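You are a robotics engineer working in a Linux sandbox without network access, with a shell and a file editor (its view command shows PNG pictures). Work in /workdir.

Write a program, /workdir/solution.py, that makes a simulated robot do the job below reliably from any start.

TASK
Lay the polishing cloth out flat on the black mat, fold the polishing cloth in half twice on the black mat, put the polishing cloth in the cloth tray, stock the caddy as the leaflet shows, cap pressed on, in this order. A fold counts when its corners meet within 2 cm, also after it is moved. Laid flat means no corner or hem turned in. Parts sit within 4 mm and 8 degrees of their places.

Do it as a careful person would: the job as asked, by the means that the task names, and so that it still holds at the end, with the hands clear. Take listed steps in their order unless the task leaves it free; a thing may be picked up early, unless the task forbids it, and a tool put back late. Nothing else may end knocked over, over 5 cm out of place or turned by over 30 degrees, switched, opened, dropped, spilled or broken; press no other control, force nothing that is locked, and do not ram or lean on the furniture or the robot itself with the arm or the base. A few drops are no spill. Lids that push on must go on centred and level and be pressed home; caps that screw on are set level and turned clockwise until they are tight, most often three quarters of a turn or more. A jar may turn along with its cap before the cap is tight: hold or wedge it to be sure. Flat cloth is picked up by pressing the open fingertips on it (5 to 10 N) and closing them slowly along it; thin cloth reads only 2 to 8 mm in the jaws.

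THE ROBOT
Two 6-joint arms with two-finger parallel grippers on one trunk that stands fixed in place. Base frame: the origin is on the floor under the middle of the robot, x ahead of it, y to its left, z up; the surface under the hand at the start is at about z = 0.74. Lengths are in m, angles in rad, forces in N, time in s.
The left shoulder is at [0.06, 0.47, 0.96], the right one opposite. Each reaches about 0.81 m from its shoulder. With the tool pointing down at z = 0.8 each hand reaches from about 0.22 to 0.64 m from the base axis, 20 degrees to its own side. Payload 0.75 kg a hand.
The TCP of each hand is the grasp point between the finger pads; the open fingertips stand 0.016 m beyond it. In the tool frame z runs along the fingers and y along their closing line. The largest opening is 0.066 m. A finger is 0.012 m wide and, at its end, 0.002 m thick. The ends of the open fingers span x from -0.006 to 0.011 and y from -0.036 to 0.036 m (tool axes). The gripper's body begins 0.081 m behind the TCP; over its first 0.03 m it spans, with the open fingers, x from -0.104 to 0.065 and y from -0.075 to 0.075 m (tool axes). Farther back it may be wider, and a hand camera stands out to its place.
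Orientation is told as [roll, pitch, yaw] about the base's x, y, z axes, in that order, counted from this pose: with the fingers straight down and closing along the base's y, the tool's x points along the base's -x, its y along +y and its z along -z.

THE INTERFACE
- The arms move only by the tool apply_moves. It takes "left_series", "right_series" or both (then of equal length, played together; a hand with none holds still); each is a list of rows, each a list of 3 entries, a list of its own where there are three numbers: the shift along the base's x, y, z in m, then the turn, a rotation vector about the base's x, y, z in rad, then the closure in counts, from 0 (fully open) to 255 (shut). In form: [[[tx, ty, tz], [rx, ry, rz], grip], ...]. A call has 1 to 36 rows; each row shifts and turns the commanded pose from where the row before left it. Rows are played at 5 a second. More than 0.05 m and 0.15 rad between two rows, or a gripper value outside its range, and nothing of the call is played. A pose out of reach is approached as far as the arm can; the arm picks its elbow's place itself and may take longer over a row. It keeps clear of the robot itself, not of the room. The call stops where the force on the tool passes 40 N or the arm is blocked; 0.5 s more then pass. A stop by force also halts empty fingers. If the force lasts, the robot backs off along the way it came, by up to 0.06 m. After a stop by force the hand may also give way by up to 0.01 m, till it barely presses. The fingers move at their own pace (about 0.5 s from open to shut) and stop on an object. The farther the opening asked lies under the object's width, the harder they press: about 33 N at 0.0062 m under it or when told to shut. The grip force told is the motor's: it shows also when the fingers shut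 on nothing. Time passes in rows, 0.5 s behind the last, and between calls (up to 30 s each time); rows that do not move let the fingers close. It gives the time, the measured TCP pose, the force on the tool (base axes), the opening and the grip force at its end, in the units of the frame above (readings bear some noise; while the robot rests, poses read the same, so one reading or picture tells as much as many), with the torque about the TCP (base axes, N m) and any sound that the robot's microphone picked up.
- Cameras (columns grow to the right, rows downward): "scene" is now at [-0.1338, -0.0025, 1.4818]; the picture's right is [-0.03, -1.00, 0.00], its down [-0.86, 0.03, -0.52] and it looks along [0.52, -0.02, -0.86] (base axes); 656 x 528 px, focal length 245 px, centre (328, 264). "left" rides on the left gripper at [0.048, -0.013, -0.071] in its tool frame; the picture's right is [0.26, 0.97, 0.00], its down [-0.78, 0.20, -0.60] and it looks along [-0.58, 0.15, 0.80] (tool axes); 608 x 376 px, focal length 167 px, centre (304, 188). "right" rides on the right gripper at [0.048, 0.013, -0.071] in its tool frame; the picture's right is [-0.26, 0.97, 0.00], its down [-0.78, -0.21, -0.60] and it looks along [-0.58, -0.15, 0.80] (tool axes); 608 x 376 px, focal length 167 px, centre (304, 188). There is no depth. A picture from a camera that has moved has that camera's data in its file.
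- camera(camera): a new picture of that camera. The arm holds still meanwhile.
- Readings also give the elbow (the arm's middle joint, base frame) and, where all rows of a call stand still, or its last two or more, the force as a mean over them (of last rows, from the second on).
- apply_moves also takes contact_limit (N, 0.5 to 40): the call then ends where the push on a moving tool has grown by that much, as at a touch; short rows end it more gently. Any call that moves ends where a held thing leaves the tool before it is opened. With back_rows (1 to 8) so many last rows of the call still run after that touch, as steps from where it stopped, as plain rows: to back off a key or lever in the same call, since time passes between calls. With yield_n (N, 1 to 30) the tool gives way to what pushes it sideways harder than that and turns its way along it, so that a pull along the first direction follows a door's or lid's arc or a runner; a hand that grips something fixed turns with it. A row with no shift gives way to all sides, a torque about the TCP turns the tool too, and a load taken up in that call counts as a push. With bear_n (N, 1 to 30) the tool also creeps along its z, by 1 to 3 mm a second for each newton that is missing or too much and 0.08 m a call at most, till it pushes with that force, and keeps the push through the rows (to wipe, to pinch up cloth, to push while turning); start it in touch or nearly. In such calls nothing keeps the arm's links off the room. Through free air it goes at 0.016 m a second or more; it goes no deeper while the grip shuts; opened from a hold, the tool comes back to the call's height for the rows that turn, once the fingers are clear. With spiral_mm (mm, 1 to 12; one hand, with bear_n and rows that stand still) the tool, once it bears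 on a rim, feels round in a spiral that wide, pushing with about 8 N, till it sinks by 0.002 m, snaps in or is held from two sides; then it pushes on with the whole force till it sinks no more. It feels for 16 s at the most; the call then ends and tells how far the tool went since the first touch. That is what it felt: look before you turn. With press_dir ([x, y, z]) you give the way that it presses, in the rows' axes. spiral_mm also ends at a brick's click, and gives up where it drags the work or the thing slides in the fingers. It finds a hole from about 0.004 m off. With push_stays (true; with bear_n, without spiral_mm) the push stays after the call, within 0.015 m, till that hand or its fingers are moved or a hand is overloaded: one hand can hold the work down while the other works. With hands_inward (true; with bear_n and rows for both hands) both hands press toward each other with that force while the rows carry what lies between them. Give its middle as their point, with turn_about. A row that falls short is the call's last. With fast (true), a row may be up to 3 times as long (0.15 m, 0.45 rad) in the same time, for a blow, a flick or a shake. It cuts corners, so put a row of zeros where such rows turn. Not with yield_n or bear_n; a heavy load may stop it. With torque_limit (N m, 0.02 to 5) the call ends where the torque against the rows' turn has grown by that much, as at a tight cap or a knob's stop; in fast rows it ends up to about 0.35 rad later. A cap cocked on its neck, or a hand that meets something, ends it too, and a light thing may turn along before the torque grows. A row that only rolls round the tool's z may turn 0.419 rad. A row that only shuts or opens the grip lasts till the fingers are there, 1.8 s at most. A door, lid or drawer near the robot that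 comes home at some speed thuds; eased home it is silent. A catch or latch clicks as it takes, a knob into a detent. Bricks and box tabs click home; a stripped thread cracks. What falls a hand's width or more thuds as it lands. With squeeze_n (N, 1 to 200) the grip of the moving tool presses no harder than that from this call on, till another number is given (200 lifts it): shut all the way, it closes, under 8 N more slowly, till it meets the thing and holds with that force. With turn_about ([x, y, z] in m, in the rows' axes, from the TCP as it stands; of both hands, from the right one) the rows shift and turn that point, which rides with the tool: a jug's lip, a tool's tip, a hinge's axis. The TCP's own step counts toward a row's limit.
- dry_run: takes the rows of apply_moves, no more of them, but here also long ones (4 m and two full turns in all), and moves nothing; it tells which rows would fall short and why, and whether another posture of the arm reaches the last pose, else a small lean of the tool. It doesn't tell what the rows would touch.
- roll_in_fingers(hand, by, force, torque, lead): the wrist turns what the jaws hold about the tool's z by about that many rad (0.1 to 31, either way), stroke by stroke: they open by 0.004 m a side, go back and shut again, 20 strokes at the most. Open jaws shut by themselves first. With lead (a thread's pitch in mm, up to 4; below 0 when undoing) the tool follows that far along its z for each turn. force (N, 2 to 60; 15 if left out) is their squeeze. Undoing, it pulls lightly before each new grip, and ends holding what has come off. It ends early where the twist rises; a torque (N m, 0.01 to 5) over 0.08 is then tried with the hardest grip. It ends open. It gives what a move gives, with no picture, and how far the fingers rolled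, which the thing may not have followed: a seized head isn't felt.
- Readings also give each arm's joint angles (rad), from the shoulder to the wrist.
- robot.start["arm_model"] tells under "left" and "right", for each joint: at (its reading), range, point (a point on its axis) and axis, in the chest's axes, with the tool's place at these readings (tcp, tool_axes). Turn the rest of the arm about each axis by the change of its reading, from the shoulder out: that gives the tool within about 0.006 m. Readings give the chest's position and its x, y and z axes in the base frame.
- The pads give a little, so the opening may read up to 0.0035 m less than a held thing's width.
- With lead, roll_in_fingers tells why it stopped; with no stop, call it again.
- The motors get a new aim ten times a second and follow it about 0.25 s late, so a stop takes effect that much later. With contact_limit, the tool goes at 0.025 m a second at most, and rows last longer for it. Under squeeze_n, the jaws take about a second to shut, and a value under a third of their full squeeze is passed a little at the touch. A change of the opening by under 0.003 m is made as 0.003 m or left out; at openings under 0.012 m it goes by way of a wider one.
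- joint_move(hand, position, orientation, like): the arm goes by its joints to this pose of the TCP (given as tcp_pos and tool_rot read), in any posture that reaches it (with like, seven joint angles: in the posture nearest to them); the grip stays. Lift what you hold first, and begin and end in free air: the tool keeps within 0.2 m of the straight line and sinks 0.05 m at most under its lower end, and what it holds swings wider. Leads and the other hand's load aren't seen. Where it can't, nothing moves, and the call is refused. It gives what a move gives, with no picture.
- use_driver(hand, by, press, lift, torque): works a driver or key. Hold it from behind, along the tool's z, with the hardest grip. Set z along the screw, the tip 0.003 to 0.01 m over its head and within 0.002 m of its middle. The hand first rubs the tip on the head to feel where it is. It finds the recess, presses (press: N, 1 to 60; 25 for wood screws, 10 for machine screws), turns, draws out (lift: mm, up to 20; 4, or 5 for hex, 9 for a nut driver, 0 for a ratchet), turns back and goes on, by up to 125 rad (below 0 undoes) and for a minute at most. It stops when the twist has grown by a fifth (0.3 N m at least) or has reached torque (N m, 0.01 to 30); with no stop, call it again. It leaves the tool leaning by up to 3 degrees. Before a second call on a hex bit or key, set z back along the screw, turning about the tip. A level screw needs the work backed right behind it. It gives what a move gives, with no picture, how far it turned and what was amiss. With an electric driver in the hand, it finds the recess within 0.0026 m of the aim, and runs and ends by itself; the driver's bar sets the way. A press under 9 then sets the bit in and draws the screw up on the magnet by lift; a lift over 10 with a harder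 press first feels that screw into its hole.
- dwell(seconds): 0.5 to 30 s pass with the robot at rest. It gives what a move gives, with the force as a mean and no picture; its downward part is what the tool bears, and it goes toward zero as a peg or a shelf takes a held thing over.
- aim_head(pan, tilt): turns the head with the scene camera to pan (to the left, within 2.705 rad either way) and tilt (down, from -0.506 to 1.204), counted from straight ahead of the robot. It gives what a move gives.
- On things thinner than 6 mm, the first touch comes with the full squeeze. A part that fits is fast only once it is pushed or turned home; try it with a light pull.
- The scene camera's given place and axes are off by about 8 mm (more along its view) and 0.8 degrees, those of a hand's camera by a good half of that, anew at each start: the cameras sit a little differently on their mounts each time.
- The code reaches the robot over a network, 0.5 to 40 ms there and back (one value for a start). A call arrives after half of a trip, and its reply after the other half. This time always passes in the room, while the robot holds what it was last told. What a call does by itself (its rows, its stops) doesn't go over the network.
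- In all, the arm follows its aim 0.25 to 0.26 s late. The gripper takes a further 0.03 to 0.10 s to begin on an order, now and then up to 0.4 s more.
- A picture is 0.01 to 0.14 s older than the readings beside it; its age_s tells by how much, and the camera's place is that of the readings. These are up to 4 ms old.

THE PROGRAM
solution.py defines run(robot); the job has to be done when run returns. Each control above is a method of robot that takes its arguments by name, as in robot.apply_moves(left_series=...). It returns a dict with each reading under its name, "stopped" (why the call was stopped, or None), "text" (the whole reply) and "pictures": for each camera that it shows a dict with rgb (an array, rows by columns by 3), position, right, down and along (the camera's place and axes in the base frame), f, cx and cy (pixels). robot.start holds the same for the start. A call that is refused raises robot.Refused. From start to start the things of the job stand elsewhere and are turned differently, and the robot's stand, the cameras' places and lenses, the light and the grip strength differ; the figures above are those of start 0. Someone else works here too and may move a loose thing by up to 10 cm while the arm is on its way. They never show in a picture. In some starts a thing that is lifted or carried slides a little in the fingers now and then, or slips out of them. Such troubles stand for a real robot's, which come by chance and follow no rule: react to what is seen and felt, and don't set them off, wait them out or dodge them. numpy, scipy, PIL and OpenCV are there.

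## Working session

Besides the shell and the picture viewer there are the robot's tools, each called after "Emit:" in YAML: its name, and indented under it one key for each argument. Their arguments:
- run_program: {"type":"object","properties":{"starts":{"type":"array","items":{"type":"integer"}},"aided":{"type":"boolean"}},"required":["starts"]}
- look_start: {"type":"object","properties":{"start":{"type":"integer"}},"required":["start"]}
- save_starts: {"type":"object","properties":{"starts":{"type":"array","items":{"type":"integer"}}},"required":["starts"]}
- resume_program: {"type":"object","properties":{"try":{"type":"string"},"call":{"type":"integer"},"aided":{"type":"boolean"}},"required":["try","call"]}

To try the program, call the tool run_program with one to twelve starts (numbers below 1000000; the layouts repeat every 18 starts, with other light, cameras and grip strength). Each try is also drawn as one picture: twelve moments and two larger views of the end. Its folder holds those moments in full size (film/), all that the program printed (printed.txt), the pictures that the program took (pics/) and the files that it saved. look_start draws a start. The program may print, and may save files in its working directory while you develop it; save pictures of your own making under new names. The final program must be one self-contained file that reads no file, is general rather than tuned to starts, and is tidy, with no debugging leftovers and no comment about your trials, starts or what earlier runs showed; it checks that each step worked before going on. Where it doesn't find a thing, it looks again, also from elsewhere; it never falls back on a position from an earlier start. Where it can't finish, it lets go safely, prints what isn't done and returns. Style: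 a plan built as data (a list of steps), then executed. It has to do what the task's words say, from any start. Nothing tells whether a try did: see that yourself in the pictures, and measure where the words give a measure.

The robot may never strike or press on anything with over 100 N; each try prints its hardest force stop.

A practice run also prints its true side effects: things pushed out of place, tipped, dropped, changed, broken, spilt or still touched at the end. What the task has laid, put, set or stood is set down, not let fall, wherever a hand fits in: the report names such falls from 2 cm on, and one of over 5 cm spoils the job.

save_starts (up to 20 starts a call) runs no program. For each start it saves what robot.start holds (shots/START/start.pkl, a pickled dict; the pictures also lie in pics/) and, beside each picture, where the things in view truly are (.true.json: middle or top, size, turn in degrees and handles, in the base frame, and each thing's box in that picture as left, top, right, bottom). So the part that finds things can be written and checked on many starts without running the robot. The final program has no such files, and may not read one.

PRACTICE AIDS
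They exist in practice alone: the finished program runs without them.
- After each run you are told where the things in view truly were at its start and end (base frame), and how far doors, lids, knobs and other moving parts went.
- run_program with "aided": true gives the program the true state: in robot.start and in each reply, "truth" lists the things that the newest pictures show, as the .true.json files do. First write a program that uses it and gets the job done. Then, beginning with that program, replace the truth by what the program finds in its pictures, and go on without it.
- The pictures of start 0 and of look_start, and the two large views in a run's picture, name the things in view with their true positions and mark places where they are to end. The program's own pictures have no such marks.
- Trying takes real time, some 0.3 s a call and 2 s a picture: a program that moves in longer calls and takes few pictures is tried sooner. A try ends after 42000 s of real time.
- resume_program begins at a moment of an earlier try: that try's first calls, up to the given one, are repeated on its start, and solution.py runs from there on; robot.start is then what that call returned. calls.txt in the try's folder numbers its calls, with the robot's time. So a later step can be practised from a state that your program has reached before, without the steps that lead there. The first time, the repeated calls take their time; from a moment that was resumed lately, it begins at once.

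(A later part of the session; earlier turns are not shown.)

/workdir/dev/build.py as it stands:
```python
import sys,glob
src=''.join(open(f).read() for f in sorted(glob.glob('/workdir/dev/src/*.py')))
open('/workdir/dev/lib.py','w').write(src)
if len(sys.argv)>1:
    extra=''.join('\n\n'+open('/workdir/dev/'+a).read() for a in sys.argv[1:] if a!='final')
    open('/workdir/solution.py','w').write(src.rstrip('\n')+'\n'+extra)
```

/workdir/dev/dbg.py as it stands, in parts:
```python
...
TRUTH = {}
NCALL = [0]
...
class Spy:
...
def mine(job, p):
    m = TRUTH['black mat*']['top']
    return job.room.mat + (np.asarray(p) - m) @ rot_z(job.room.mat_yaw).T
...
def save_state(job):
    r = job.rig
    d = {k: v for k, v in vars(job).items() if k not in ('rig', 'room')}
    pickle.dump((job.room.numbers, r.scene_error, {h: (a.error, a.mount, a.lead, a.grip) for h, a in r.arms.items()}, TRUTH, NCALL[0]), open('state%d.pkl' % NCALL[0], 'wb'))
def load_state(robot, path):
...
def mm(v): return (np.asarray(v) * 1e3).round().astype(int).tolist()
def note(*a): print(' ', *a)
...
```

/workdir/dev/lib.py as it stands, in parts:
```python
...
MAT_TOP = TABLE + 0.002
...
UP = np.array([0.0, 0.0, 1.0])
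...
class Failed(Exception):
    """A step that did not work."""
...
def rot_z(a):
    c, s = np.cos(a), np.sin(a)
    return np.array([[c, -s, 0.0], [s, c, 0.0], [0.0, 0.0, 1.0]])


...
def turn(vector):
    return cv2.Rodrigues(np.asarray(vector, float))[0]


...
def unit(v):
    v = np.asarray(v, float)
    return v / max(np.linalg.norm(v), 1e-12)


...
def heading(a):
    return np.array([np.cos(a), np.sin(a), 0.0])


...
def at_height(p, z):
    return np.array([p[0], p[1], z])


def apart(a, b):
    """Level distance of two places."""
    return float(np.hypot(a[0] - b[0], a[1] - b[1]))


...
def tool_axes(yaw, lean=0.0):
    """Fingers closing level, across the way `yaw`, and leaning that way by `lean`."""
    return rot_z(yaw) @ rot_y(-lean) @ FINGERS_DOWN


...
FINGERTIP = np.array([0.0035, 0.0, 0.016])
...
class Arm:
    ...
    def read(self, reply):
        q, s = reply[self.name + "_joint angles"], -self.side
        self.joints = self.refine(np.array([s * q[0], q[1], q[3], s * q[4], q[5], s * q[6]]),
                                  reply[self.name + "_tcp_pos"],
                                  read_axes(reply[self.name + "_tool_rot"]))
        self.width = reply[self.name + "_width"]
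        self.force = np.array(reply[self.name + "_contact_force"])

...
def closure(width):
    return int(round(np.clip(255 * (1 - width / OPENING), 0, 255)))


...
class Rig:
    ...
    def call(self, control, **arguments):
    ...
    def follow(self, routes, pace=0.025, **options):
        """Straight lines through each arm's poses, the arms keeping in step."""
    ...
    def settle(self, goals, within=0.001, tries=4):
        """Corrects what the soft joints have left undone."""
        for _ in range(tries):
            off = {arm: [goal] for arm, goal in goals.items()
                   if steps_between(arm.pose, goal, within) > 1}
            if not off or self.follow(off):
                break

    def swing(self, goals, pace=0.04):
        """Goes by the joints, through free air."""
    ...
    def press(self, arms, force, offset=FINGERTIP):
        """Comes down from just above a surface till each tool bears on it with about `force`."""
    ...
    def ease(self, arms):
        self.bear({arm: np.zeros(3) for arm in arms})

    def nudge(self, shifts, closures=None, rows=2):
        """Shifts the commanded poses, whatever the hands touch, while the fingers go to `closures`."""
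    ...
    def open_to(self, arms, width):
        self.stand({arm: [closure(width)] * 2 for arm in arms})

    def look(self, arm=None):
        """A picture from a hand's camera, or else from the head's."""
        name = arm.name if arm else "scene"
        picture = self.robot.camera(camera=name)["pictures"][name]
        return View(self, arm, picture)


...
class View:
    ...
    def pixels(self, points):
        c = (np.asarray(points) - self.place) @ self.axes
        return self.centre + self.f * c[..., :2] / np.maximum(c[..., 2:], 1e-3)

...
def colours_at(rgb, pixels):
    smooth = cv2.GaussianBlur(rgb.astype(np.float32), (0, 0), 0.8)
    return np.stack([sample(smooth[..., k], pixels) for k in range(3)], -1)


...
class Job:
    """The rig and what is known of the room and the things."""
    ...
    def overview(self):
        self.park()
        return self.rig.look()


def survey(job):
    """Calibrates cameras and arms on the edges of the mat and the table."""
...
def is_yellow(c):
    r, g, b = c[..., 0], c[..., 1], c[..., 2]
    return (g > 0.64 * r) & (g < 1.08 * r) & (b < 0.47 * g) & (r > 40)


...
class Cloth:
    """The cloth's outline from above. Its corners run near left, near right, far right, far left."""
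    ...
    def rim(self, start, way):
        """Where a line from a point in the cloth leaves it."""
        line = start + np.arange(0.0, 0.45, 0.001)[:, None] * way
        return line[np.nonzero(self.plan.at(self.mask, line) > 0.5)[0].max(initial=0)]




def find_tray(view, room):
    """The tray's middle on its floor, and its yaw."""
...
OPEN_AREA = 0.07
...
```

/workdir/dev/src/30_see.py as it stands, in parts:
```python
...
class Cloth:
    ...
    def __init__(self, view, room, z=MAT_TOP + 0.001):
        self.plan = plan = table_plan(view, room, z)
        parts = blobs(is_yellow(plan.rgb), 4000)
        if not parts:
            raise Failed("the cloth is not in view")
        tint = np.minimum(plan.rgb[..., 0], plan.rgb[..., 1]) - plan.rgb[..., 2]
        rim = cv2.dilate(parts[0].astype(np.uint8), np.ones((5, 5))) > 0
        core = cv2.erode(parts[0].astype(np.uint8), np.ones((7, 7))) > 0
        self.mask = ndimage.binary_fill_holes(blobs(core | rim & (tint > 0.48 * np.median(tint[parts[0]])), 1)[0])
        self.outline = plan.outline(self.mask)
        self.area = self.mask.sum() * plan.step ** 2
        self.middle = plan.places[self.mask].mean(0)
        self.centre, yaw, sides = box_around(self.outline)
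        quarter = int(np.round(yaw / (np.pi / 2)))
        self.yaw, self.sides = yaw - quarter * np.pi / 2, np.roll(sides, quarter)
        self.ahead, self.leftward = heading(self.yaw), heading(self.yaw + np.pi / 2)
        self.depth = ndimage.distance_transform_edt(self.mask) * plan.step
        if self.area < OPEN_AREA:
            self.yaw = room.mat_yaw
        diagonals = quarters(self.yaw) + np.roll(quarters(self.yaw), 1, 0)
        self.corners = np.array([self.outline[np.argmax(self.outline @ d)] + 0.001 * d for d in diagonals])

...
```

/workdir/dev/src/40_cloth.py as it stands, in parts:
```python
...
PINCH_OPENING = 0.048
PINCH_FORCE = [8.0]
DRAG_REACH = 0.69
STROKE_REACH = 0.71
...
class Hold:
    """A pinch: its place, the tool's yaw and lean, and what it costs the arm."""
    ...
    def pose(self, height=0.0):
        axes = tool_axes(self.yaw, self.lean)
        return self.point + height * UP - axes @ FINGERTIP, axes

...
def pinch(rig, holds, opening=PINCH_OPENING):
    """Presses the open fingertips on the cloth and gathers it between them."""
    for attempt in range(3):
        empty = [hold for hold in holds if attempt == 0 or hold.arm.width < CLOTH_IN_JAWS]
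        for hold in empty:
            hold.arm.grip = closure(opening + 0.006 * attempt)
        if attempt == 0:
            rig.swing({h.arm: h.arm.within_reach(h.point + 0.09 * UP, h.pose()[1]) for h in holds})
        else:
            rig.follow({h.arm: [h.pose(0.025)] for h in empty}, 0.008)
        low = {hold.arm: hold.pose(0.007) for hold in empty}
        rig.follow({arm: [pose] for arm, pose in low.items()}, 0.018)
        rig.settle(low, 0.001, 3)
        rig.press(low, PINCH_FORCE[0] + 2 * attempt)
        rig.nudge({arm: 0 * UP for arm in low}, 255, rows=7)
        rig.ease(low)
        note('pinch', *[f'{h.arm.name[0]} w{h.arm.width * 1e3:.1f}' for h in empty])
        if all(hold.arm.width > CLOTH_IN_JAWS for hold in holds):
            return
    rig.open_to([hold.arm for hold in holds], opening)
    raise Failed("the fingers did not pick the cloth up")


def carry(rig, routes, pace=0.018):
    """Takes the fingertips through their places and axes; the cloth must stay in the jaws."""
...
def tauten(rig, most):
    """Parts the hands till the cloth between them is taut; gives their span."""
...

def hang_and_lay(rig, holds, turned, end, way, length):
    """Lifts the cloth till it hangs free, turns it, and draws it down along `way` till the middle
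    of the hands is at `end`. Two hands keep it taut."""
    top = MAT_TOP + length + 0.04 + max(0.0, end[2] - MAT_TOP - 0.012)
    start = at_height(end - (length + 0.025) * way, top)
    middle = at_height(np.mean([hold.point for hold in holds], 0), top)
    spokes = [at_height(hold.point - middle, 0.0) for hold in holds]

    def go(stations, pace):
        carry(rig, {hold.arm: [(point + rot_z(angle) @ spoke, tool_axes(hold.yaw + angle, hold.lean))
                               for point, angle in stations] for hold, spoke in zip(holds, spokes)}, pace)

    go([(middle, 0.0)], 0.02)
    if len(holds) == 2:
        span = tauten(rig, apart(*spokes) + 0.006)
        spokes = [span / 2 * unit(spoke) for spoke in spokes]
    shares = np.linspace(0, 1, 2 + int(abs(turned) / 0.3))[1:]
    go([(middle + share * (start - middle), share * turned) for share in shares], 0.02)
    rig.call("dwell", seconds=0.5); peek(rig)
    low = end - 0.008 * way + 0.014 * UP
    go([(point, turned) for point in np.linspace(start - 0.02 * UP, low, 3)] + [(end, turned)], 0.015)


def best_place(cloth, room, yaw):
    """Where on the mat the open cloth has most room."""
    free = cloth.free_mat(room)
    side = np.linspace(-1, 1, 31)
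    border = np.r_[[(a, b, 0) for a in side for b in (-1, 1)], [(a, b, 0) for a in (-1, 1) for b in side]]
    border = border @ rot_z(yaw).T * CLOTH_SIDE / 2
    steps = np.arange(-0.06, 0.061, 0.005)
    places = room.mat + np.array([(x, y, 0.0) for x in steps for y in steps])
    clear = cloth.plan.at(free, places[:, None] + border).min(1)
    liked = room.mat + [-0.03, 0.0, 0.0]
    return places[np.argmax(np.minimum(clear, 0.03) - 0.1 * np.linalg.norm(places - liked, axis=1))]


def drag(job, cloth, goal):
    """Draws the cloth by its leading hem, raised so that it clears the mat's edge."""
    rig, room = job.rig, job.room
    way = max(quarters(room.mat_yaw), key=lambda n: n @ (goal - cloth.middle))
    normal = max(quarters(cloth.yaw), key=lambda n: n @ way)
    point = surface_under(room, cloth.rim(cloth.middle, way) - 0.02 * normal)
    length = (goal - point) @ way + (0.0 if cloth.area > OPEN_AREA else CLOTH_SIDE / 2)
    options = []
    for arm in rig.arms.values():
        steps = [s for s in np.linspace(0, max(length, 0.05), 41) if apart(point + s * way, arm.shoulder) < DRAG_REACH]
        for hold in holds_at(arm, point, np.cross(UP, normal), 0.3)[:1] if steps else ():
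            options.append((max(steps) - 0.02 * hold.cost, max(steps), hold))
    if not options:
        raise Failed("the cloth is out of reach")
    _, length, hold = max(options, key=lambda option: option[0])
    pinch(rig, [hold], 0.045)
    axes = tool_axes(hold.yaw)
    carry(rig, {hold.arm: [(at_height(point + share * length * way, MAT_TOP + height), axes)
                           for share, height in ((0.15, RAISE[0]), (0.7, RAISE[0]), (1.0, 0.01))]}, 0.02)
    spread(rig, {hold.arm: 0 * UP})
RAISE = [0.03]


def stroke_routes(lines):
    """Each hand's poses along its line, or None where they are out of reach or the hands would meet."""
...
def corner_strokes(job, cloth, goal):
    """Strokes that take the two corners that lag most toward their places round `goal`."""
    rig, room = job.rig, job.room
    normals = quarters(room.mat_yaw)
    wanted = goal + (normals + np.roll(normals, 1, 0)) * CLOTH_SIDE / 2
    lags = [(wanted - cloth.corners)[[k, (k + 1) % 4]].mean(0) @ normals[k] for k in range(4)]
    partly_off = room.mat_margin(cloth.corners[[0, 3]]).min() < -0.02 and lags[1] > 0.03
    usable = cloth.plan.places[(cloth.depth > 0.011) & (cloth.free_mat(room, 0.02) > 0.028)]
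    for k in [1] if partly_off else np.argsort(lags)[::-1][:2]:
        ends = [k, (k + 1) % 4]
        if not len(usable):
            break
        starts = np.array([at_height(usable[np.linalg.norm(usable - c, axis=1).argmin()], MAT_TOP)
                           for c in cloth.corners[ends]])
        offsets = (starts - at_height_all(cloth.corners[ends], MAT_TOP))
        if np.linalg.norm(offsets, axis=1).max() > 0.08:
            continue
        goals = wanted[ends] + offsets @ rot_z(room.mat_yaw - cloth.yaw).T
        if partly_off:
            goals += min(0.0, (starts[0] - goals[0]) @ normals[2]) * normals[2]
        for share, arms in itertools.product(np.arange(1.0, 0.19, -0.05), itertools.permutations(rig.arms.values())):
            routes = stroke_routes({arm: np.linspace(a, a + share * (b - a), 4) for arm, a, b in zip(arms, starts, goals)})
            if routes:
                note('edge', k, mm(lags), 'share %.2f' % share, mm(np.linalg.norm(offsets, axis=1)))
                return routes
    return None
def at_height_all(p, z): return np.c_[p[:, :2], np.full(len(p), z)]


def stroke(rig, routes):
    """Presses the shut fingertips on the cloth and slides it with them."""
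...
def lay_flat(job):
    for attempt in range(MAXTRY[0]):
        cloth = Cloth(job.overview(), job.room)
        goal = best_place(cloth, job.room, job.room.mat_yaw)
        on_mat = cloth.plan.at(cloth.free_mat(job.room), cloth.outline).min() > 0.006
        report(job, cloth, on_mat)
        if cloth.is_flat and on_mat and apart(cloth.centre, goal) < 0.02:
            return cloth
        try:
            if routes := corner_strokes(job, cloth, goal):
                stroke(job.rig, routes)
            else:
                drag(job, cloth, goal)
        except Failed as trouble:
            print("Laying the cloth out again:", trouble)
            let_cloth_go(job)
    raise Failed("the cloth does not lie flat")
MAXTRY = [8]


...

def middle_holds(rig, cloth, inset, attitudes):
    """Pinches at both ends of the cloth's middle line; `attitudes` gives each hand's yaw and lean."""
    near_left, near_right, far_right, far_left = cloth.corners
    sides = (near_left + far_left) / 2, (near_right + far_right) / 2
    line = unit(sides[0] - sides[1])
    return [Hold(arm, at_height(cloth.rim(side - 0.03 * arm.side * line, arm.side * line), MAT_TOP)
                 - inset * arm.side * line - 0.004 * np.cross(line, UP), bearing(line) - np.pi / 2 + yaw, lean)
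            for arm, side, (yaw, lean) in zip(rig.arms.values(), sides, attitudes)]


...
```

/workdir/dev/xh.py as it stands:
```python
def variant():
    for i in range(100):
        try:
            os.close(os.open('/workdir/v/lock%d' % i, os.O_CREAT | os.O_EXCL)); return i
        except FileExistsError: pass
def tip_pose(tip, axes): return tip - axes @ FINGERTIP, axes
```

```bash
cd /workdir; cp dev/src/40_cloth.py dev/old/40_cloth_v1.py; python3 - <<'EOF'
import re
s=open('dev/src/40_cloth.py').read()
# drop the old fold code
a=s.index('def hang_and_lay'); b=s.index('def best_place')
s=s[:a]+s[b:]
s=s[:s.index('def middle_holds')]
s=s.replace("PINCH_FORCE = [8.0]\n","PINCH_FORCE = 8.0\n").replace("PINCH_FORCE[0]","PINCH_FORCE")
s=s.replace("RAISE = [0.03]\n","").replace("RAISE[0]","0.03")
s=s.replace("MAXTRY = [8]\n","").replace("MAXTRY[0]","10")
s=s.replace("def at_height_all(p, z): return np.c_[p[:, :2], np.full(len(p), z)]\n","")
s=s.replace("offsets = (starts - at_height_all(cloth.corners[ends], MAT_TOP))","offsets = (starts - cloth.corners[ends]) * [1, 1, 0]")
open('dev/src/40_cloth.py','w').write(s)
EOF
cat > dev/src/45_fold.py <<'EOF'
# ---------------------------------------------------------------- folding

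RIDGE_OPENING = 0.043
RIDGE_WIDTH = 0.016
HANG_HEIGHT = 0.168
LAY_FROM = 0.56
# Way gone and height of the fingertips while hanging cloth is drawn down on the mat.
LAY = ((0.005, 0.150), (0.06, 0.132), (0.12, 0.112), (0.17, 0.085), (0.22, 0.048), (0.26, 0.015))


def middle_holds(rig, cloth, inset, lean):
    """Two pinches on the line that halves the cloth between its near and its far edge."""
    holds = []
    for arm in rig.arms.values():
        out = arm.side * cloth.leftward
        point = cloth.rim(cloth.centre, out) - inset * out
        point = (cloth.rim(point, cloth.ahead) + cloth.rim(point, -cloth.ahead)) / 2
        holds.append(Hold(arm, point, cloth.yaw - np.sign(lean) * arm.side * np.pi / 2, lean))
    return holds


def raise_ridge(rig, holds):
    """Both hands gather all layers into one ridge, and grip it at its foot."""
    arms = [hold.arm for hold in holds]
    for arm in arms:
        arm.grip = closure(RIDGE_OPENING)
    rig.swing({h.arm: (h.pose(0.05)[0] + [0.0, 0.02 * h.arm.side, 0.0], h.pose()[1]) for h in holds})
    low = {hold.arm: hold.pose(0.007) for hold in holds}
    rig.follow({arm: [pose] for arm, pose in low.items()}, 0.018)
    rig.settle(low, 0.0007, 4)
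    rig.press(arms, PINCH_FORCE)
    note('aim', [mm(h.arm.tip - h.point) for h in holds])
    for width, rows in ((RIDGE_WIDTH, 6), (0.0, 7)):
        rig.nudge(dict.fromkeys(arms, 0 * UP), closure(width), rows)
        rig.open_to(arms, width)
        rig.ease(arms)


def halves(rig, hold):
    """How far the cloth reaches from a hand's shut fingers, toward the robot and away from it."""
    view, tip = rig.look(hold.arm), hold.arm.tip
    camera_side = hold.arm.pose[1][:, 0] * [1, 1, 0]
    ahead = np.cross(unit(camera_side), UP)
    ahead *= np.sign(ahead[0])
    steps = np.arange(0.04, 0.2, 0.001)
    lengths = []
    for way in (-1, 1):
        line = at_height(tip + 0.008 * unit(camera_side), hold.point[2]) + way * steps[:, None] * ahead
        lengths.append(steps[is_yellow(colours_at(view.rgb, view.pixels(line)))].max(initial=0.0))
    return np.array(lengths)


def hang_and_lay(rig, holds):
    """Lifts the ridge till both halves hang, and draws them down on each other toward the robot."""
    middle = (rig.left.tip + rig.right.tip) / 2
    spokes = [(hold.arm.tip - middle) * [1, 1, 0] for hold in holds]

    def go(stations, pace):
        carry(rig, {hold.arm: [(np.array([x, middle[1], MAT_TOP + height]) + spoke, hold.pose()[1])
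                               for x, height in stations] for hold, spoke in zip(holds, spokes)}, pace)

    go([(middle[0], HANG_HEIGHT)], 0.02)
    span = tauten(rig, apart(*spokes) + 0.006)
    spokes = [span / 2 * unit(spoke) for spoke in spokes]
    go([(LAY_FROM, HANG_HEIGHT)], 0.02)
    rig.call("dwell", seconds=1.0)
    probe(rig, 'hang')
    go([(LAY_FROM - gone, height) for gone, height in LAY], 0.015)
    rig.open_to(rig.arms.values(), 0.03)


def fold(job, inset, lean, level):
    rig = job.rig
    cloth = Cloth(job.overview(), job.room, MAT_TOP + level)
    holds = middle_holds(rig, cloth, inset, lean)
    probe(rig, 'before', holds)
    raise_ridge(rig, holds)
    note('halves', [mm(halves(rig, hold)) for hold in holds], 'w', [round(h.arm.width * 1e3, 1) for h in holds])
    probe(rig, 'pinch')
    hang_and_lay(rig, holds)


def fold_once(job):
    fold(job, 0.022, 0.35, 0.001)


def fold_again(job):
    fold(job, 0.034, -0.42, 0.004)


def turn_strip(job):
    """Slides the halved cloth round by a quarter turn, so that both hands reach its middle."""
    cloth = Cloth(job.overview(), job.room, MAT_TOP + 0.004)
    start, goal = at_height(cloth.centre, MAT_TOP), job.room.mat + [-0.02, 0.03, 0.0]
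    spokes = np.array([0.0, 0.12, 0.0]), np.array([0.02, -0.11, 0.0])
    routes = stroke_routes({
        arm: [start + s * (goal - start) + rot_z(cloth.yaw + s * (np.pi / 2 + 0.05 - cloth.yaw)) @ spoke * (1 + 0.03 * s)
              for s in np.linspace(0, 1, 10)] for arm, spoke in zip(job.rig.arms.values(), spokes)})
    if not routes:
        raise Failed("the halved cloth is out of reach")
    stroke(job.rig, routes)


def put_in_tray(job):
    rig, arm = job.rig, job.rig.right
    view = job.overview()
    cloth = Cloth(view, job.room, MAT_TOP + 0.008)
    tray, yaw = find_tray(view, job.room)
    inner, outer, thick = 0.034, 0.012, 0.0046
    out = -cloth.ahead
    nose = cloth.rim(cloth.centre, out)
    axes = turn(np.cross(UP, out) * np.arcsin(thick * 0.6 / (inner + outer))) @ tool_axes(cloth.yaw - np.pi / 2)
    point = at_height(nose + (outer - inner) / 2 * out, MAT_TOP + thick * 0.7)
    arm.grip = closure(inner + outer)
    rig.swing({arm: (point + 0.06 * UP - axes @ FINGERTIP, axes)})
    low = {arm: (point + 0.007 * UP - axes @ FINGERTIP, axes)}
    rig.follow({arm: [low[arm]]}, 0.018)
    rig.settle(low, 0.001, 3)
    rig.press(low, PINCH_FORCE)
    rig.nudge({arm: 0 * UP}, 255, rows=7)
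    rig.open_to([arm], 0.0)
    rig.ease(low)
    note('wedge', mm(point), round(arm.width * 1e3, 1)); probe(rig, 'picked')
    axes, way = tool_axes(yaw - np.pi / 2), -heading(yaw)
    end = tray + 0.075 * way
    carry(rig, {arm: [(at_height(arm.tip + [0.08, 0.0, 0.0], MAT_TOP + 0.2), axes),
                      (end - 0.165 * way + 0.2 * UP, axes)]})
    rig.call("dwell", seconds=1.0); probe(rig, 'hang')
    carry(rig, {arm: [(end - back * way + height * UP, axes)
                      for back, height in ((0.165, 0.150), (0.13, 0.125), (0.0, 0.02))]}, 0.015)
    rig.open_to([arm], 0.024)


EOF
cat > dev/xc.py <<'EOF'
def report(job, cl, on_mat): pass
JOB = [None]; ORDER = [None]; C0 = [None]; STAGE = ['']
def truth(job=None): return mine(JOB[0], TRUTH['polishing cloth']['own_corners'])[ORDER[0] or [0, 1, 2, 3]]
def set_order():
    """nl, nr, fr, fl of the flat cloth"""
    ORDER[0] = None; c = truth(); m = c.mean(0)
    ORDER[0] = [int(np.argmax((c - m) @ d)) for d in ([-1, 1, 0], [-1, -1, 0], [1, -1, 0], [1, 1, 0])]; TRUTH['order'] = ORDER[0]
def gaps(tag):
    c = truth()
    if STAGE[0] in ('f1', 'turn'):
        print(tag, 'L', mm(c[3] - c[0])[:2], 'R', mm(c[2] - c[1])[:2], 'len', mm([apart(c[0], c[1]), apart(c[2], c[3])]), 'mid', mm(c.mean(0)[:2]), 'top', TRUTH['polishing cloth']['top_z'])
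    else:
        c = c[[3, 0, 1, 2]]; d = c - c.mean(0)
        print(tag, 'x', mm(d[:, 0]), 'y', mm(d[:, 1]), 'z', mm(c[:, 2] - MAT_TOP), 'WORST' if 'free' in tag else 'worst', mm(max(np.linalg.norm(a - b) for a in c for b in c)))
def probe(rig, tag, holds=None):
    if tag == 'before':
        C0[0] = c = truth(); print(' holds', [mm(h.point[:2]) for h in holds], 'true mid', mm((c[0] + c[3]) / 2 if STAGE[0] == 'f1' else c.mean(0))[:2], mm((c[1] + c[2]) / 2)[:2] if STAGE[0] == 'f1' else ''); return
    rig.look()
    if tag == 'pinch': print(' moved x', mm((truth() - C0[0])[:, 0]), 'y', mm((truth() - C0[0])[:, 1]))
    else: gaps(' ' + tag)
def stage(job, name, step):
    STAGE[0] = name; step(job); job.overview()
    if name == 'flat': set_order(); print('flat', mm(truth()[:, :2]), TRUTH['polishing cloth']['top_z'], 'c%d' % NCALL[0])
    else: gaps('%s c%d free' % (name, NCALL[0]))
    save_state(job)
def resume(robot, path):
    job = JOB[0] = load_state(robot, '/workdir/runs/' + path); ORDER[0] = TRUTH.get('order'); return job
EOF
cat > dev/x36.py <<'EOF'
def main(robot):
    job = JOB[0] = Job(Spy(robot)); survey(job)
    for name, step in (('flat', lay_flat), ('f1', fold_once), ('turn', turn_strip), ('f2', fold_again), ('tray', put_in_tray)):
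        stage(job, name, step)
EOF
sed -i "s/^                note('edge'.*$//; s/^    note('stroke'.*$//; s/^    note('span'.*$//" dev/src/40_cloth.py; sed -i "/^        note('pinch'/d" dev/src/40_cloth.py
python3 dev/build.py dbg.py xh.py xc.py x36.py; python3 -c "import solution"
```

```text
(no output)
```

```bash
cd /workdir; python3 - <<'EOF'
s=open('dev/src/30_see.py').read()
s=s.replace("        if self.area < OPEN_AREA:\n            self.yaw = room.mat_yaw","        if self.area < min(OPEN_AREA, 0.85 * sides.prod()):\n            self.yaw = room.mat_yaw")
open('dev/src/30_see.py','w').write(s)
EOF
python3 dev/build.py dbg.py xh.py xc.py x36.py; python3 -c "import solution"
```

```text
(no output)
```

Emit:
run_program:
  starts: [109,111,115,117,119,121,124,110]
  aided: true

```text
start 109: the program ran to its end; ended at 266 s after 174 calls; force stops 0; side effects: none; picture: runs/079_start109/film.png
truly, at the start (base frame, m): polishing cloth middle [0.363, 0.262, 0.742], its own corners [[0.219, 0.43, 0.741], [0.197, 0.129, 0.738], [0.5, 0.102, 0.744], [0.522, 0.401, 0.741]], 100% lying open; black mat top [0.455, -0.05, 0.742], turned -90.0 degrees; cloth tray top [0.397, -0.404, 0.744], turned -90.0 degrees; cleaning caddy middle [0.551, 0.267, 0.756], turned -114.0 degrees; dropper bottle middle [0.555, -0.472, 0.78], turned 18.0 degrees; dust blower middle [0.697, -0.512, 0.797], turned 58.0 degrees; swab tube middle [0.541, -0.601, 0.78], turned 134.0 degrees; dropper cap middle [0.569, -0.357, 0.75], turned -67.0 degrees; cloth tray middle [0.397, -0.404, 0.752], turned -90.0 degrees
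truly, at the end (base frame, m): polishing cloth middle [0.398, -0.413, 0.758], its own corners [[0.446, -0.416, 0.745], [0.535, -0.459, 0.777], [0.406, -0.299, 0.755], [0.436, -0.346, 0.747]], 33% lying open; black mat top [0.455, -0.05, 0.742], turned -90.0 degrees; cloth tray top [0.397, -0.404, 0.744], turned -90.0 degrees; cleaning caddy middle [0.551, 0.267, 0.756], turned -114.0 degrees; dropper bottle middle [0.555, -0.472, 0.78], turned 18.0 degrees; dust blower middle [0.697, -0.512, 0.797], turned 58.0 degrees; swab tube middle [0.541, -0.601, 0.78], turned 134.0 degrees; dropper cap middle [0.569, -0.357, 0.75], turned -67.0 degrees; cloth tray middle [0.397, -0.404, 0.752], turned -90.0 degrees
flat [[272, 105], [272, -198], [572, -203], [573, 97]] 0.746 c73
 holds [[425, 73], [423, -184]] true mid [422, 101] [422, -200]
  aim [[-2, 6, 3], [-2, -2, 4]]
  halves [[189, 132], [136, 135]] w [2.2, 2.2]
 moved x [18, 14, -16, -14] y [4, 4, 0, 2]
 hang L [11, -7] R [12, -1] len [302, 296] mid [560, -48] top 0.919
f1 c109 free L [3, -5] R [3, -4] len [303, 302] mid [425, -52] top 0.757
turn c119 free L [-1, -6] R [2, 2] len [292, 294] mid [436, 53] top 0.757
 holds [[436, 28], [428, -52]] true mid [436, 53] 
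  aim [[-3, 3, 1], [-5, -6, 2]]
  halves [[133, 132], [136, 130]] w [3.3, 2.0]
 moved x [11, -14, -15, 13] y [6, 5, 4, 8]
 hang x [-6, -4, 1, 9] y [-11, -4, 7, 8] z [30, 24, 31, 34] worst 25
f2 c154 free x [-9, 2, 5, 3] y [-17, -7, 9, 14] z [1, 2, 1, 3] WORST 33
  wedge [293, -25, 745] 8.8
 picked x [-6, 4, 4, -2] y [-16, -5, 11, 11] z [1, 2, 1, 3] worst 29
 hang x [-29, -43, 57, 14] y [44, -43, -28, 27] z [69, 3, -1, 72] worst 132
tray c174 free x [-20, -10, 79, -50] y [34, -36, -79, 81] z [5, 3, 35, 13] WORST 207

start 111: the program ran to its end; ended at 291 s after 188 calls; force stops 0; side effects: none; picture: runs/079_start111/film.png
truly, at the start (base frame, m): polishing cloth middle [0.396, 0.272, 0.743], its own corners [[0.224, 0.409, 0.741], [0.261, 0.109, 0.743], [0.56, 0.15, 0.751], [0.527, 0.436, 0.741]], 100% lying open; black mat top [0.455, -0.05, 0.742], turned -90.0 degrees; cloth tray top [0.388, -0.415, 0.744], turned -90.0 degrees; cleaning caddy middle [0.555, 0.283, 0.756], turned -100.0 degrees; dropper bottle middle [0.709, -0.347, 0.78], turned -117.0 degrees; dust blower middle [0.411, -0.589, 0.797], turned 131.0 degrees; swab tube middle [0.656, -0.523, 0.78], turned -160.0 degrees; dropper cap middle [0.55, -0.29, 0.75], turned 29.0 degrees; cloth tray middle [0.388, -0.415, 0.752], turned -90.0 degrees
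truly, at the end (base frame, m): polishing cloth middle [0.36, -0.418, 0.749], its own corners [[0.443, -0.341, 0.745], [0.444, -0.376, 0.745], [0.437, -0.354, 0.75], [0.422, -0.341, 0.745]], 29% lying open; black mat top [0.455, -0.05, 0.742], turned -90.0 degrees; cloth tray top [0.388, -0.415, 0.744], turned -90.0 degrees; cleaning caddy middle [0.555, 0.283, 0.756], turned -100.0 degrees; dropper bottle middle [0.709, -0.347, 0.78], turned -117.0 degrees; dust blower middle [0.411, -0.589, 0.797], turned 131.0 degrees; swab tube middle [0.656, -0.523, 0.78], turned -160.0 degrees; dropper cap middle [0.55, -0.29, 0.75], turned 29.0 degrees; cloth tray middle [0.388, -0.415, 0.752], turned -90.0 degrees
flat [[272, 117], [263, -186], [563, -201], [571, 100]] 0.744 c77
 holds [[423, 81], [414, -177]] true mid [422, 109] [413, -193]
  aim [[-3, 3, 3], [-4, -3, 5]]
  halves [[178, 127], [157, 137]] w [2.1, 2.3]
 moved x [12, 15, -15, -20] y [-1, -1, 3, 3]
 hang L [6, -6] R [8, 2] len [302, 294] mid [561, -40] top 0.919
f1 c113 free L [0, -5] R [4, -1] len [303, 299] mid [431, -46] top 0.757
turn c128 free L [-4, -8] R [1, 4] len [286, 291] mid [429, 51] top 0.758
 holds [[430, 23], [424, -56]] true mid [429, 51] 
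  aim [[0, 3, 1], [-5, -3, 3]]
  halves [[136, 129], [135, 133]] w [2.5, 2.1]
 moved x [17, -7, -9, 21] y [15, -12, -15, 18]
 hang x [-18, -18, 8, 27] y [5, 11, -10, -5] z [34, 27, 30, 44] worst 51
f2 c165 free x [-10, 7, 7, -3] y [3, 6, -12, 2] z [1, 1, 3, 6] WORST 24
  wedge [306, -27, 745] 3.0
 picked x [-8, 9, 5, -6] y [7, 8, -13, -1] z [1, 1, 4, 8] worst 25
 hang x [-18, -13, 12, 18] y [6, 11, -17, 1] z [73, 62, 69, 81] worst 38
tray c188 free x [-14, 7, 7, 0] y [12, 12, -23, -1] z [3, 3, 3, 8] WORST 41

start 115: the program ran to its end; ended at 297 s after 191 calls; force stops 0; side effects: none; picture: runs/079_start115/film.png
truly, at the start (base frame, m): polishing cloth middle [0.383, 0.274, 0.742], its own corners [[0.263, 0.46, 0.741], [0.201, 0.164, 0.74], [0.495, 0.096, 0.744], [0.547, 0.388, 0.775]], 100% lying open; black mat top [0.455, -0.05, 0.742], turned -90.0 degrees; cloth tray top [0.373, -0.416, 0.744], turned -93.0 degrees; cleaning caddy middle [0.571, 0.316, 0.756], turned 100.0 degrees; dropper bottle middle [0.59, -0.338, 0.78], turned 133.0 degrees; dust blower middle [0.572, -0.589, 0.797], turned -32.0 degrees; swab tube middle [0.599, -0.509, 0.78], turned -102.0 degrees; dropper cap middle [0.652, -0.345, 0.75], turned -81.0 degrees; cloth tray middle [0.373, -0.416, 0.752], turned -93.0 degrees
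truly, at the end (base frame, m): polishing cloth middle [0.348, -0.412, 0.751], its own corners [[0.43, -0.345, 0.745], [0.43, -0.356, 0.746], [0.417, -0.337, 0.751], [0.375, -0.359, 0.745]], 27% lying open; black mat top [0.455, -0.05, 0.742], turned -90.0 degrees; cloth tray top [0.373, -0.416, 0.744], turned -93.0 degrees; cleaning caddy middle [0.571, 0.316, 0.756], turned 100.0 degrees; dropper bottle middle [0.59, -0.338, 0.78], turned 133.0 degrees; dust blower middle [0.572, -0.589, 0.797], turned -32.0 degrees; swab tube middle [0.599, -0.509, 0.78], turned -102.0 degrees; dropper cap middle [0.652, -0.345, 0.75], turned -81.0 degrees; cloth tray middle [0.373, -0.416, 0.752], turned -93.0 degrees
flat [[269, 108], [270, -195], [567, -204], [573, 97]] 0.748 c80
 holds [[422, 78], [419, -182]] true mid [421, 102] [419, -200]
  aim [[-1, 3, 3], [1, 0, 5]]
  halves [[193, 129], [169, 130]] w [2.2, 2.0]
 moved x [20, 17, -15, -16] y [1, 0, 3, 2]
 hang L [13, -6] R [14, 1] len [302, 295] mid [554, -46] top 0.916
f1 c115 free L [9, -6] R [7, -1] len [304, 299] mid [426, -50] top 0.757
turn c131 free L [2, 6] R [3, 3] len [293, 294] mid [439, 48] top 0.757
 holds [[438, 28], [433, -54]] true mid [439, 48] 
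  aim [[-3, 4, 2], [-3, -3, 2]]
  halves [[133, 131], [130, 135]] w [3.3, 2.4]
 moved x [11, -13, -16, 13] y [4, 2, 6, 3]
 hang x [-18, -4, 1, 20] y [7, 1, -13, 5] z [39, 25, 26, 38] worst 38
f2 c167 free x [-12, 6, 6, 0] y [5, 0, -13, 8] z [1, 1, 3, 3] WORST 26
  wedge [295, -17, 745] 2.9
 picked x [-11, 7, 7, -4] y [6, 0, -13, 6] z [1, 1, 4, 5] worst 26
 hang x [-23, -5, 10, 19] y [-5, 3, -7, 9] z [73, 62, 66, 83] worst 45
tray c191 free x [-38, 17, 17, 4] y [-10, 4, -7, 12] z [3, 3, 4, 9] WORST 57

start 117: the program ran to its end; ended at 290 s after 186 calls; force stops 0; side effects: none; picture: runs/079_start117/film.png
truly, at the start (base frame, m): polishing cloth middle [0.35, 0.335, 0.74], its own corners [[0.223, 0.517, 0.741], [0.19, 0.22, 0.706], [0.468, 0.161, 0.743], [0.521, 0.458, 0.741]], 100% lying open; black mat top [0.455, -0.05, 0.742], turned -90.0 degrees; cloth tray top [0.394, -0.402, 0.744], turned -95.0 degrees; cleaning caddy middle [0.578, 0.24, 0.756], turned -138.0 degrees; dropper bottle middle [0.579, -0.333, 0.78], turned -178.0 degrees; dust blower middle [0.579, -0.467, 0.797], turned 62.0 degrees; swab tube middle [0.652, -0.556, 0.78], turned -134.0 degrees; dropper cap middle [0.582, -0.547, 0.75], turned -125.0 degrees; cloth tray middle [0.394, -0.402, 0.752], turned -95.0 degrees
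truly, at the end (base frame, m): polishing cloth middle [0.381, -0.401, 0.754], its own corners [[0.443, -0.43, 0.745], [0.496, -0.44, 0.745], [0.451, -0.323, 0.752], [0.407, -0.356, 0.747]], 33% lying open; black mat top [0.455, -0.05, 0.742], turned -90.0 degrees; cloth tray top [0.394, -0.402, 0.744], turned -95.0 degrees; cleaning caddy middle [0.578, 0.24, 0.756], turned -138.0 degrees; dropper bottle middle [0.579, -0.333, 0.78], turned -178.0 degrees; dust blower middle [0.579, -0.467, 0.797], turned 62.0 degrees; swab tube middle [0.652, -0.556, 0.78], turned -134.0 degrees; dropper cap middle [0.582, -0.547, 0.75], turned -125.0 degrees; cloth tray middle [0.394, -0.402, 0.752], turned -95.0 degrees
flat [[263, 110], [264, -193], [563, -199], [565, 103]] 0.749 c80
 holds [[416, 81], [413, -178]] true mid [414, 107] [413, -196]
  aim [[-4, 2, 3], [-1, -1, 4]]
  halves [[182, 123], [167, 138]] w [1.9, 1.9]
 moved x [13, 17, -11, -23] y [0, 0, 7, 7]
 hang L [14, -3] R [7, 0] len [303, 301] mid [562, -39] top 0.917
f1 c115 free L [-3, -2] R [6, -1] len [303, 302] mid [431, -42] top 0.757
turn c128 free L [2, -2] R [-1, 6] len [289, 286] mid [428, 50] top 0.763
 holds [[428, 25], [424, -54]] true mid [428, 50] 
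  aim [[-2, 3, 1], [-4, -4, 2]]
  halves [[137, 131], [137, 144]] w [2.2, 1.9]
 moved x [14, -3, -8, 17] y [17, -9, -11, 14]
 hang x [30, -90, 23, 37] y [71, -79, -63, 71] z [31, 1, 1, 35] worst 200
f2 c163 free x [-25, -6, 42, -11] y [89, -124, -40, 74] z [1, 1, 1, 4] WORST 214
  wedge [293, -50, 745] 2.6
 picked x [-26, 7, 33, -14] y [95, -123, -44, 71] z [2, 1, 1, 3] worst 220
 hang x [-43, -14, 27, 30] y [38, -30, -56, 48] z [61, 3, 31, 67] worst 120
tray c186 free x [-42, -6, 47, 2] y [31, -43, -53, 64] z [5, 3, 3, 10] WORST 126

start 119: the program ran to its end; ended at 318 s after 204 calls; force stops 0; side effects: none; picture: runs/079_start119/film.png
truly, at the start (base frame, m): polishing cloth middle [0.35, 0.292, 0.74], its own corners [[0.216, 0.469, 0.741], [0.188, 0.169, 0.713], [0.475, 0.123, 0.742], [0.516, 0.422, 0.741]], 100% lying open; black mat top [0.455, -0.1, 0.742], turned -90.0 degrees; cloth tray top [0.373, -0.461, 0.744], turned -88.0 degrees; cleaning caddy middle [0.615, 0.242, 0.756], turned -178.0 degrees; dropper bottle middle [0.527, -0.577, 0.78], turned 100.0 degrees; dust blower middle [0.695, -0.478, 0.797], turned -38.0 degrees; swab tube middle [0.597, -0.456, 0.78], turned -54.0 degrees; dropper cap middle [0.632, -0.402, 0.75], turned -170.0 degrees; cloth tray middle [0.373, -0.461, 0.752], turned -88.0 degrees
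truly, at the end (base frame, m): polishing cloth middle [0.37, -0.471, 0.76], its own corners [[0.432, -0.503, 0.745], [0.465, -0.523, 0.746], [0.419, -0.389, 0.746], [0.41, -0.372, 0.748]], 29% lying open; black mat top [0.455, -0.1, 0.742], turned -90.0 degrees; cloth tray top [0.373, -0.461, 0.744], turned -88.0 degrees; cleaning caddy middle [0.615, 0.242, 0.756], turned -178.0 degrees; dropper bottle middle [0.527, -0.577, 0.78], turned 100.0 degrees; dust blower middle [0.695, -0.478, 0.797], turned -38.0 degrees; swab tube middle [0.597, -0.456, 0.78], turned -54.0 degrees; dropper cap middle [0.632, -0.402, 0.75], turned -170.0 degrees; cloth tray middle [0.373, -0.461, 0.752], turned -88.0 degrees
flat [[273, 67], [268, -236], [571, -247], [574, 56]] 0.746 c98
 holds [[425, 34], [420, -225]] true mid [424, 61] [420, -242]
  aim [[-2, 2, 3], [-1, -2, 5]]
  halves [[187, 129], [135, 118]] w [2.0, 2.0]
 moved x [14, 18, -15, -21] y [-1, -1, 4, 3]
 hang L [11, -3] R [10, 1] len [302, 298] mid [561, -91] top 0.918
f1 c132 free L [-3, -3] R [4, -2] len [303, 302] mid [431, -95] top 0.757
turn c143 free L [-4, -4] R [1, 5] len [287, 292] mid [437, 2] top 0.758
 holds [[438, -26], [437, -107]] true mid [437, 2] 
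  aim [[-2, 5, 1], [-4, -4, 2]]
  halves [[147, 131], [142, 133]] w [2.0, 2.0]
 moved x [-9, -6, -17, 17] y [-5, -7, -3, 8]
 hang x [2, -65, 20, 43] y [59, -61, -53, 55] z [39, 1, 1, 33] worst 162
f2 c178 free x [-15, -12, 35, -8] y [74, -30, -119, 75] z [1, 1, 7, 4] WORST 199
   [call 190 stopped: stopped in row 6 (right hand): the held thing left the tool; the commanded pose is now the measured one]
  wedge [301, -91, 745] 2.3
 picked x [-19, 2, 32, -15] y [79, -32, -121, 75] z [1, 1, 8, 4] worst 206
 hang x [-19, -31, 53, -4] y [45, -62, -37, 54] z [66, 3, 6, 73] worst 138
tray c204 free x [-22, 1, 34, -13] y [75, -56, -76, 58] z [6, 3, 4, 4] WORST 161

start 121: the program ran to its end; ended at 301 s after 193 calls; force stops 0; side effects: none; picture: runs/079_start121/film.png
truly, at the start (base frame, m): polishing cloth middle [0.355, 0.367, 0.74], its own corners [[0.24, 0.557, 0.741], [0.191, 0.264, 0.702], [0.462, 0.185, 0.742], [0.533, 0.479, 0.741]], 100% lying open; black mat top [0.455, -0.05, 0.742], turned -90.0 degrees; cloth tray top [0.408, -0.308, 0.745], turned 87.0 degrees; cleaning caddy middle [0.537, 0.284, 0.756], turned -101.0 degrees; dropper bottle middle [0.512, -0.464, 0.78], turned 158.0 degrees; dust blower middle [0.656, -0.552, 0.797], turned 6.0 degrees; swab tube middle [0.441, -0.505, 0.78], turned -87.0 degrees; dropper cap middle [0.684, -0.435, 0.75], turned 91.0 degrees; cloth tray middle [0.408, -0.308, 0.753], turned 87.0 degrees
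truly, at the end (base frame, m): polishing cloth middle [0.384, -0.299, 0.754], its own corners [[0.464, -0.224, 0.747], [0.464, -0.234, 0.749], [0.454, -0.233, 0.754], [0.431, -0.217, 0.75]], 27% lying open; black mat top [0.455, -0.05, 0.742], turned -90.0 degrees; cloth tray top [0.408, -0.308, 0.745], turned 87.0 degrees; cleaning caddy middle [0.537, 0.284, 0.756], turned -101.0 degrees; dropper bottle middle [0.512, -0.464, 0.78], turned 158.0 degrees; dust blower middle [0.656, -0.552, 0.797], turned 6.0 degrees; swab tube middle [0.441, -0.505, 0.78], turned -87.0 degrees; dropper cap middle [0.684, -0.435, 0.75], turned 91.0 degrees; cloth tray middle [0.408, -0.308, 0.753], turned 87.0 degrees
flat [[268, 143], [278, -160], [577, -158], [569, 144]] 0.748 c89
 holds [[423, 117], [427, -141]] true mid [419, 143] [427, -159]
  aim [[-3, 3, 3], [-3, -2, 5]]
  halves [[176, 129], [162, 139]] w [2.1, 2.4]
 moved x [15, 13, -16, -20] y [0, 0, 0, 0]
 hang L [1, -6] R [16, -4] len [303, 301] mid [564, -7] top 0.918
f1 c123 free L [-2, -4] R [4, -4] len [302, 302] mid [431, -6] top 0.757
turn c135 free L [8, -3] R [3, 6] len [286, 281] mid [431, 56] top 0.767
 holds [[430, 31], [424, -48]] true mid [431, 56] 
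  aim [[-4, 5, 1], [-1, -4, 2]]
  halves [[134, 131], [137, 142]] w [3.5, 1.8]
 moved x [14, -6, -8, 7] y [15, -3, -7, 12]
 hang x [-13, -14, 10, 18] y [2, 9, -4, -7] z [30, 22, 23, 24] worst 36
f2 c170 free x [-13, 4, 4, 4] y [-1, 5, -1, -2] z [1, 1, 3, 6] WORST 18
   [call 179 stopped: stopped in row 5 (right hand): the held thing left the tool; the commanded pose is now the measured one]
  wedge [299, -16, 745] 2.8
 picked x [-11, 6, 6, -1] y [0, 4, -1, -3] z [1, 1, 3, 7] worst 17
 hang x [-18, -7, 6, 18] y [-12, -2, 6, 7] z [70, 58, 65, 78] worst 41
tray c193 free x [-22, 11, 11, 1] y [10, 3, -7, -6] z [8, 5, 7, 12] WORST 37

start 124: the program ran to its end; ended at 293 s after 189 calls; force stops 0; side effects: none; picture: runs/079_start124/film.png
truly, at the start (base frame, m): polishing cloth middle [0.349, 0.298, 0.741], its own corners [[0.213, 0.473, 0.741], [0.188, 0.173, 0.714], [0.477, 0.131, 0.744], [0.514, 0.428, 0.741]], 100% lying open; black mat top [0.455, -0.05, 0.742], turned -90.0 degrees; cloth tray top [0.378, -0.414, 0.744], turned -90.0 degrees; cleaning caddy middle [0.566, 0.367, 0.756], turned -122.0 degrees; dropper bottle middle [0.564, -0.343, 0.78], turned -120.0 degrees; dust blower middle [0.555, -0.435, 0.797], turned -102.0 degrees; swab tube middle [0.662, -0.397, 0.78], turned -64.0 degrees; dropper cap middle [0.672, -0.5, 0.75], turned 95.0 degrees; cloth tray middle [0.378, -0.414, 0.752], turned -90.0 degrees
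truly, at the end (base frame, m): polishing cloth middle [0.349, -0.409, 0.754], its own corners [[0.435, -0.341, 0.745], [0.438, -0.354, 0.747], [0.427, -0.355, 0.75], [0.399, -0.348, 0.745]], 27% lying open; black mat top [0.455, -0.05, 0.742], turned -90.0 degrees; cloth tray top [0.378, -0.414, 0.744], turned -90.0 degrees; cleaning caddy middle [0.566, 0.367, 0.756], turned -122.0 degrees; dropper bottle middle [0.564, -0.343, 0.78], turned -120.0 degrees; dust blower middle [0.555, -0.435, 0.797], turned -102.0 degrees; swab tube middle [0.662, -0.397, 0.78], turned -64.0 degrees; dropper cap middle [0.672, -0.5, 0.75], turned 95.0 degrees; cloth tray middle [0.378, -0.414, 0.752], turned -90.0 degrees
flat [[270, 104], [271, -199], [568, -207], [574, 93]] 0.748 c82
 holds [[422, 73], [419, -182]] true mid [422, 99] [419, -203]
  aim [[-2, 3, 3], [-2, -2, 4]]
  halves [[199, 129], [156, 131]] w [2.0, 2.0]
 moved x [15, 12, -15, -21] y [1, 1, 1, 2]
 hang L [4, -9] R [15, 2] len [303, 291] mid [562, -52] top 0.917
f1 c118 free L [-1, -6] R [3, 0] len [303, 297] mid [429, -56] top 0.757
turn c133 free L [2, -4] R [2, 1] len [292, 292] mid [433, 54] top 0.758
 holds [[428, 27], [428, -51]] true mid [433, 54] 
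  aim [[-4, 4, 2], [-3, -3, 2]]
  halves [[127, 132], [137, 133]] w [4.8, 2.0]
 moved x [13, -21, -20, 30] y [8, 7, 8, 16]
 hang x [-5, -6, 1, 10] y [5, 7, -7, -5] z [55, 25, 29, 32] worst 30
f2 c169 free x [-37, 15, 12, 11] y [16, -4, -6, -6] z [2, 1, 3, 7] WORST 56
  wedge [294, -19, 745] 6.5
 picked x [-35, 15, 12, 9] y [20, -5, -7, -8] z [2, 1, 3, 6] worst 56
 hang x [-8, -8, 2, 15] y [0, 4, -1, -4] z [83, 62, 66, 81] worst 31
tray c189 free x [-26, 10, 13, 2] y [2, 8, -5, -6] z [3, 3, 5, 8] WORST 40

start 110: the program ran to its end; ended at 382 s after 245 calls; force stops 0; side effects: none; picture: runs/079_start110/film.png
truly, at the start (base frame, m): polishing cloth middle [0.363, 0.294, 0.754], its own corners [[0.311, 0.366, 0.741], [0.277, 0.201, 0.745], [0.458, 0.208, 0.755], [0.456, 0.375, 0.741]], 37% lying open; black mat top [0.455, -0.05, 0.742], turned -90.0 degrees; cloth tray top [0.396, -0.436, 0.744], turned -90.0 degrees; cleaning caddy middle [0.557, 0.181, 0.757], turned -103.0 degrees; dropper bottle middle [0.67, -0.318, 0.78], turned 177.0 degrees; dust blower middle [0.609, -0.573, 0.797], turned 76.0 degrees; swab tube middle [0.404, -0.581, 0.78], turned -71.0 degrees; dropper cap middle [0.636, -0.372, 0.75], turned -178.0 degrees; cloth tray middle [0.396, -0.436, 0.752], turned -90.0 degrees
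truly, at the end (base frame, m): polishing cloth middle [0.363, -0.435, 0.751], its own corners [[0.445, -0.373, 0.746], [0.443, -0.38, 0.748], [0.436, -0.365, 0.753], [0.435, -0.365, 0.745]], 26% lying open; black mat top [0.455, -0.05, 0.742], turned -90.0 degrees; cloth tray top [0.396, -0.436, 0.744], turned -90.0 degrees; cleaning caddy middle [0.557, 0.181, 0.757], turned -103.0 degrees; dropper bottle middle [0.67, -0.318, 0.78], turned 177.0 degrees; dust blower middle [0.609, -0.573, 0.797], turned 76.0 degrees; swab tube middle [0.404, -0.581, 0.78], turned -71.0 degrees; dropper cap middle [0.636, -0.372, 0.75], turned -178.0 degrees; cloth tray middle [0.396, -0.436, 0.752], turned -90.0 degrees
flat [[272, 78], [273, -215], [562, -227], [572, 72]] 0.754 c136
 holds [[421, 49], [420, -204]] true mid [422, 75] [418, -221]
  aim [[-2, 4, 3], [-2, -2, 4]]
  halves [[184, 129], [135, 146]] w [2.7, 1.9]
 moved x [11, 14, -8, -23] y [3, -3, 5, 6]
 hang L [-2, -7] R [19, 0] len [293, 286] mid [563, -71] top 0.919
f1 c175 free L [1, -7] R [4, -2] len [301, 296] mid [428, -76] top 0.757
turn c186 free L [-4, -17] R [2, 5] len [276, 281] mid [434, 50] top 0.76
 holds [[436, 22], [425, -58]] true mid [434, 50] 
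  aim [[-3, 4, 1], [-3, -3, 2]]
  halves [[140, 130], [135, 132]] w [2.7, 1.9]
 moved x [10, -3, -7, 14] y [11, -10, -14, 19]
 hang x [-17, -19, 4, 32] y [4, 3, 1, -9] z [38, 27, 36, 44] worst 55
f2 c221 free x [-8, 6, 4, -3] y [0, 1, -5, 3] z [1, 1, 4, 13] WORST 15
  wedge [297, -22, 745] 3.3
 picked x [-8, 7, 4, -4] y [1, 2, -5, 2] z [1, 1, 3, 13] worst 16
 hang x [-13, -13, 0, 26] y [11, 3, -4, -11] z [73, 69, 74, 84] worst 46
tray c245 free x [-5, 5, 3, -4] y [6, -2, -9, 6] z [3, 4, 6, 11] WORST 17
```

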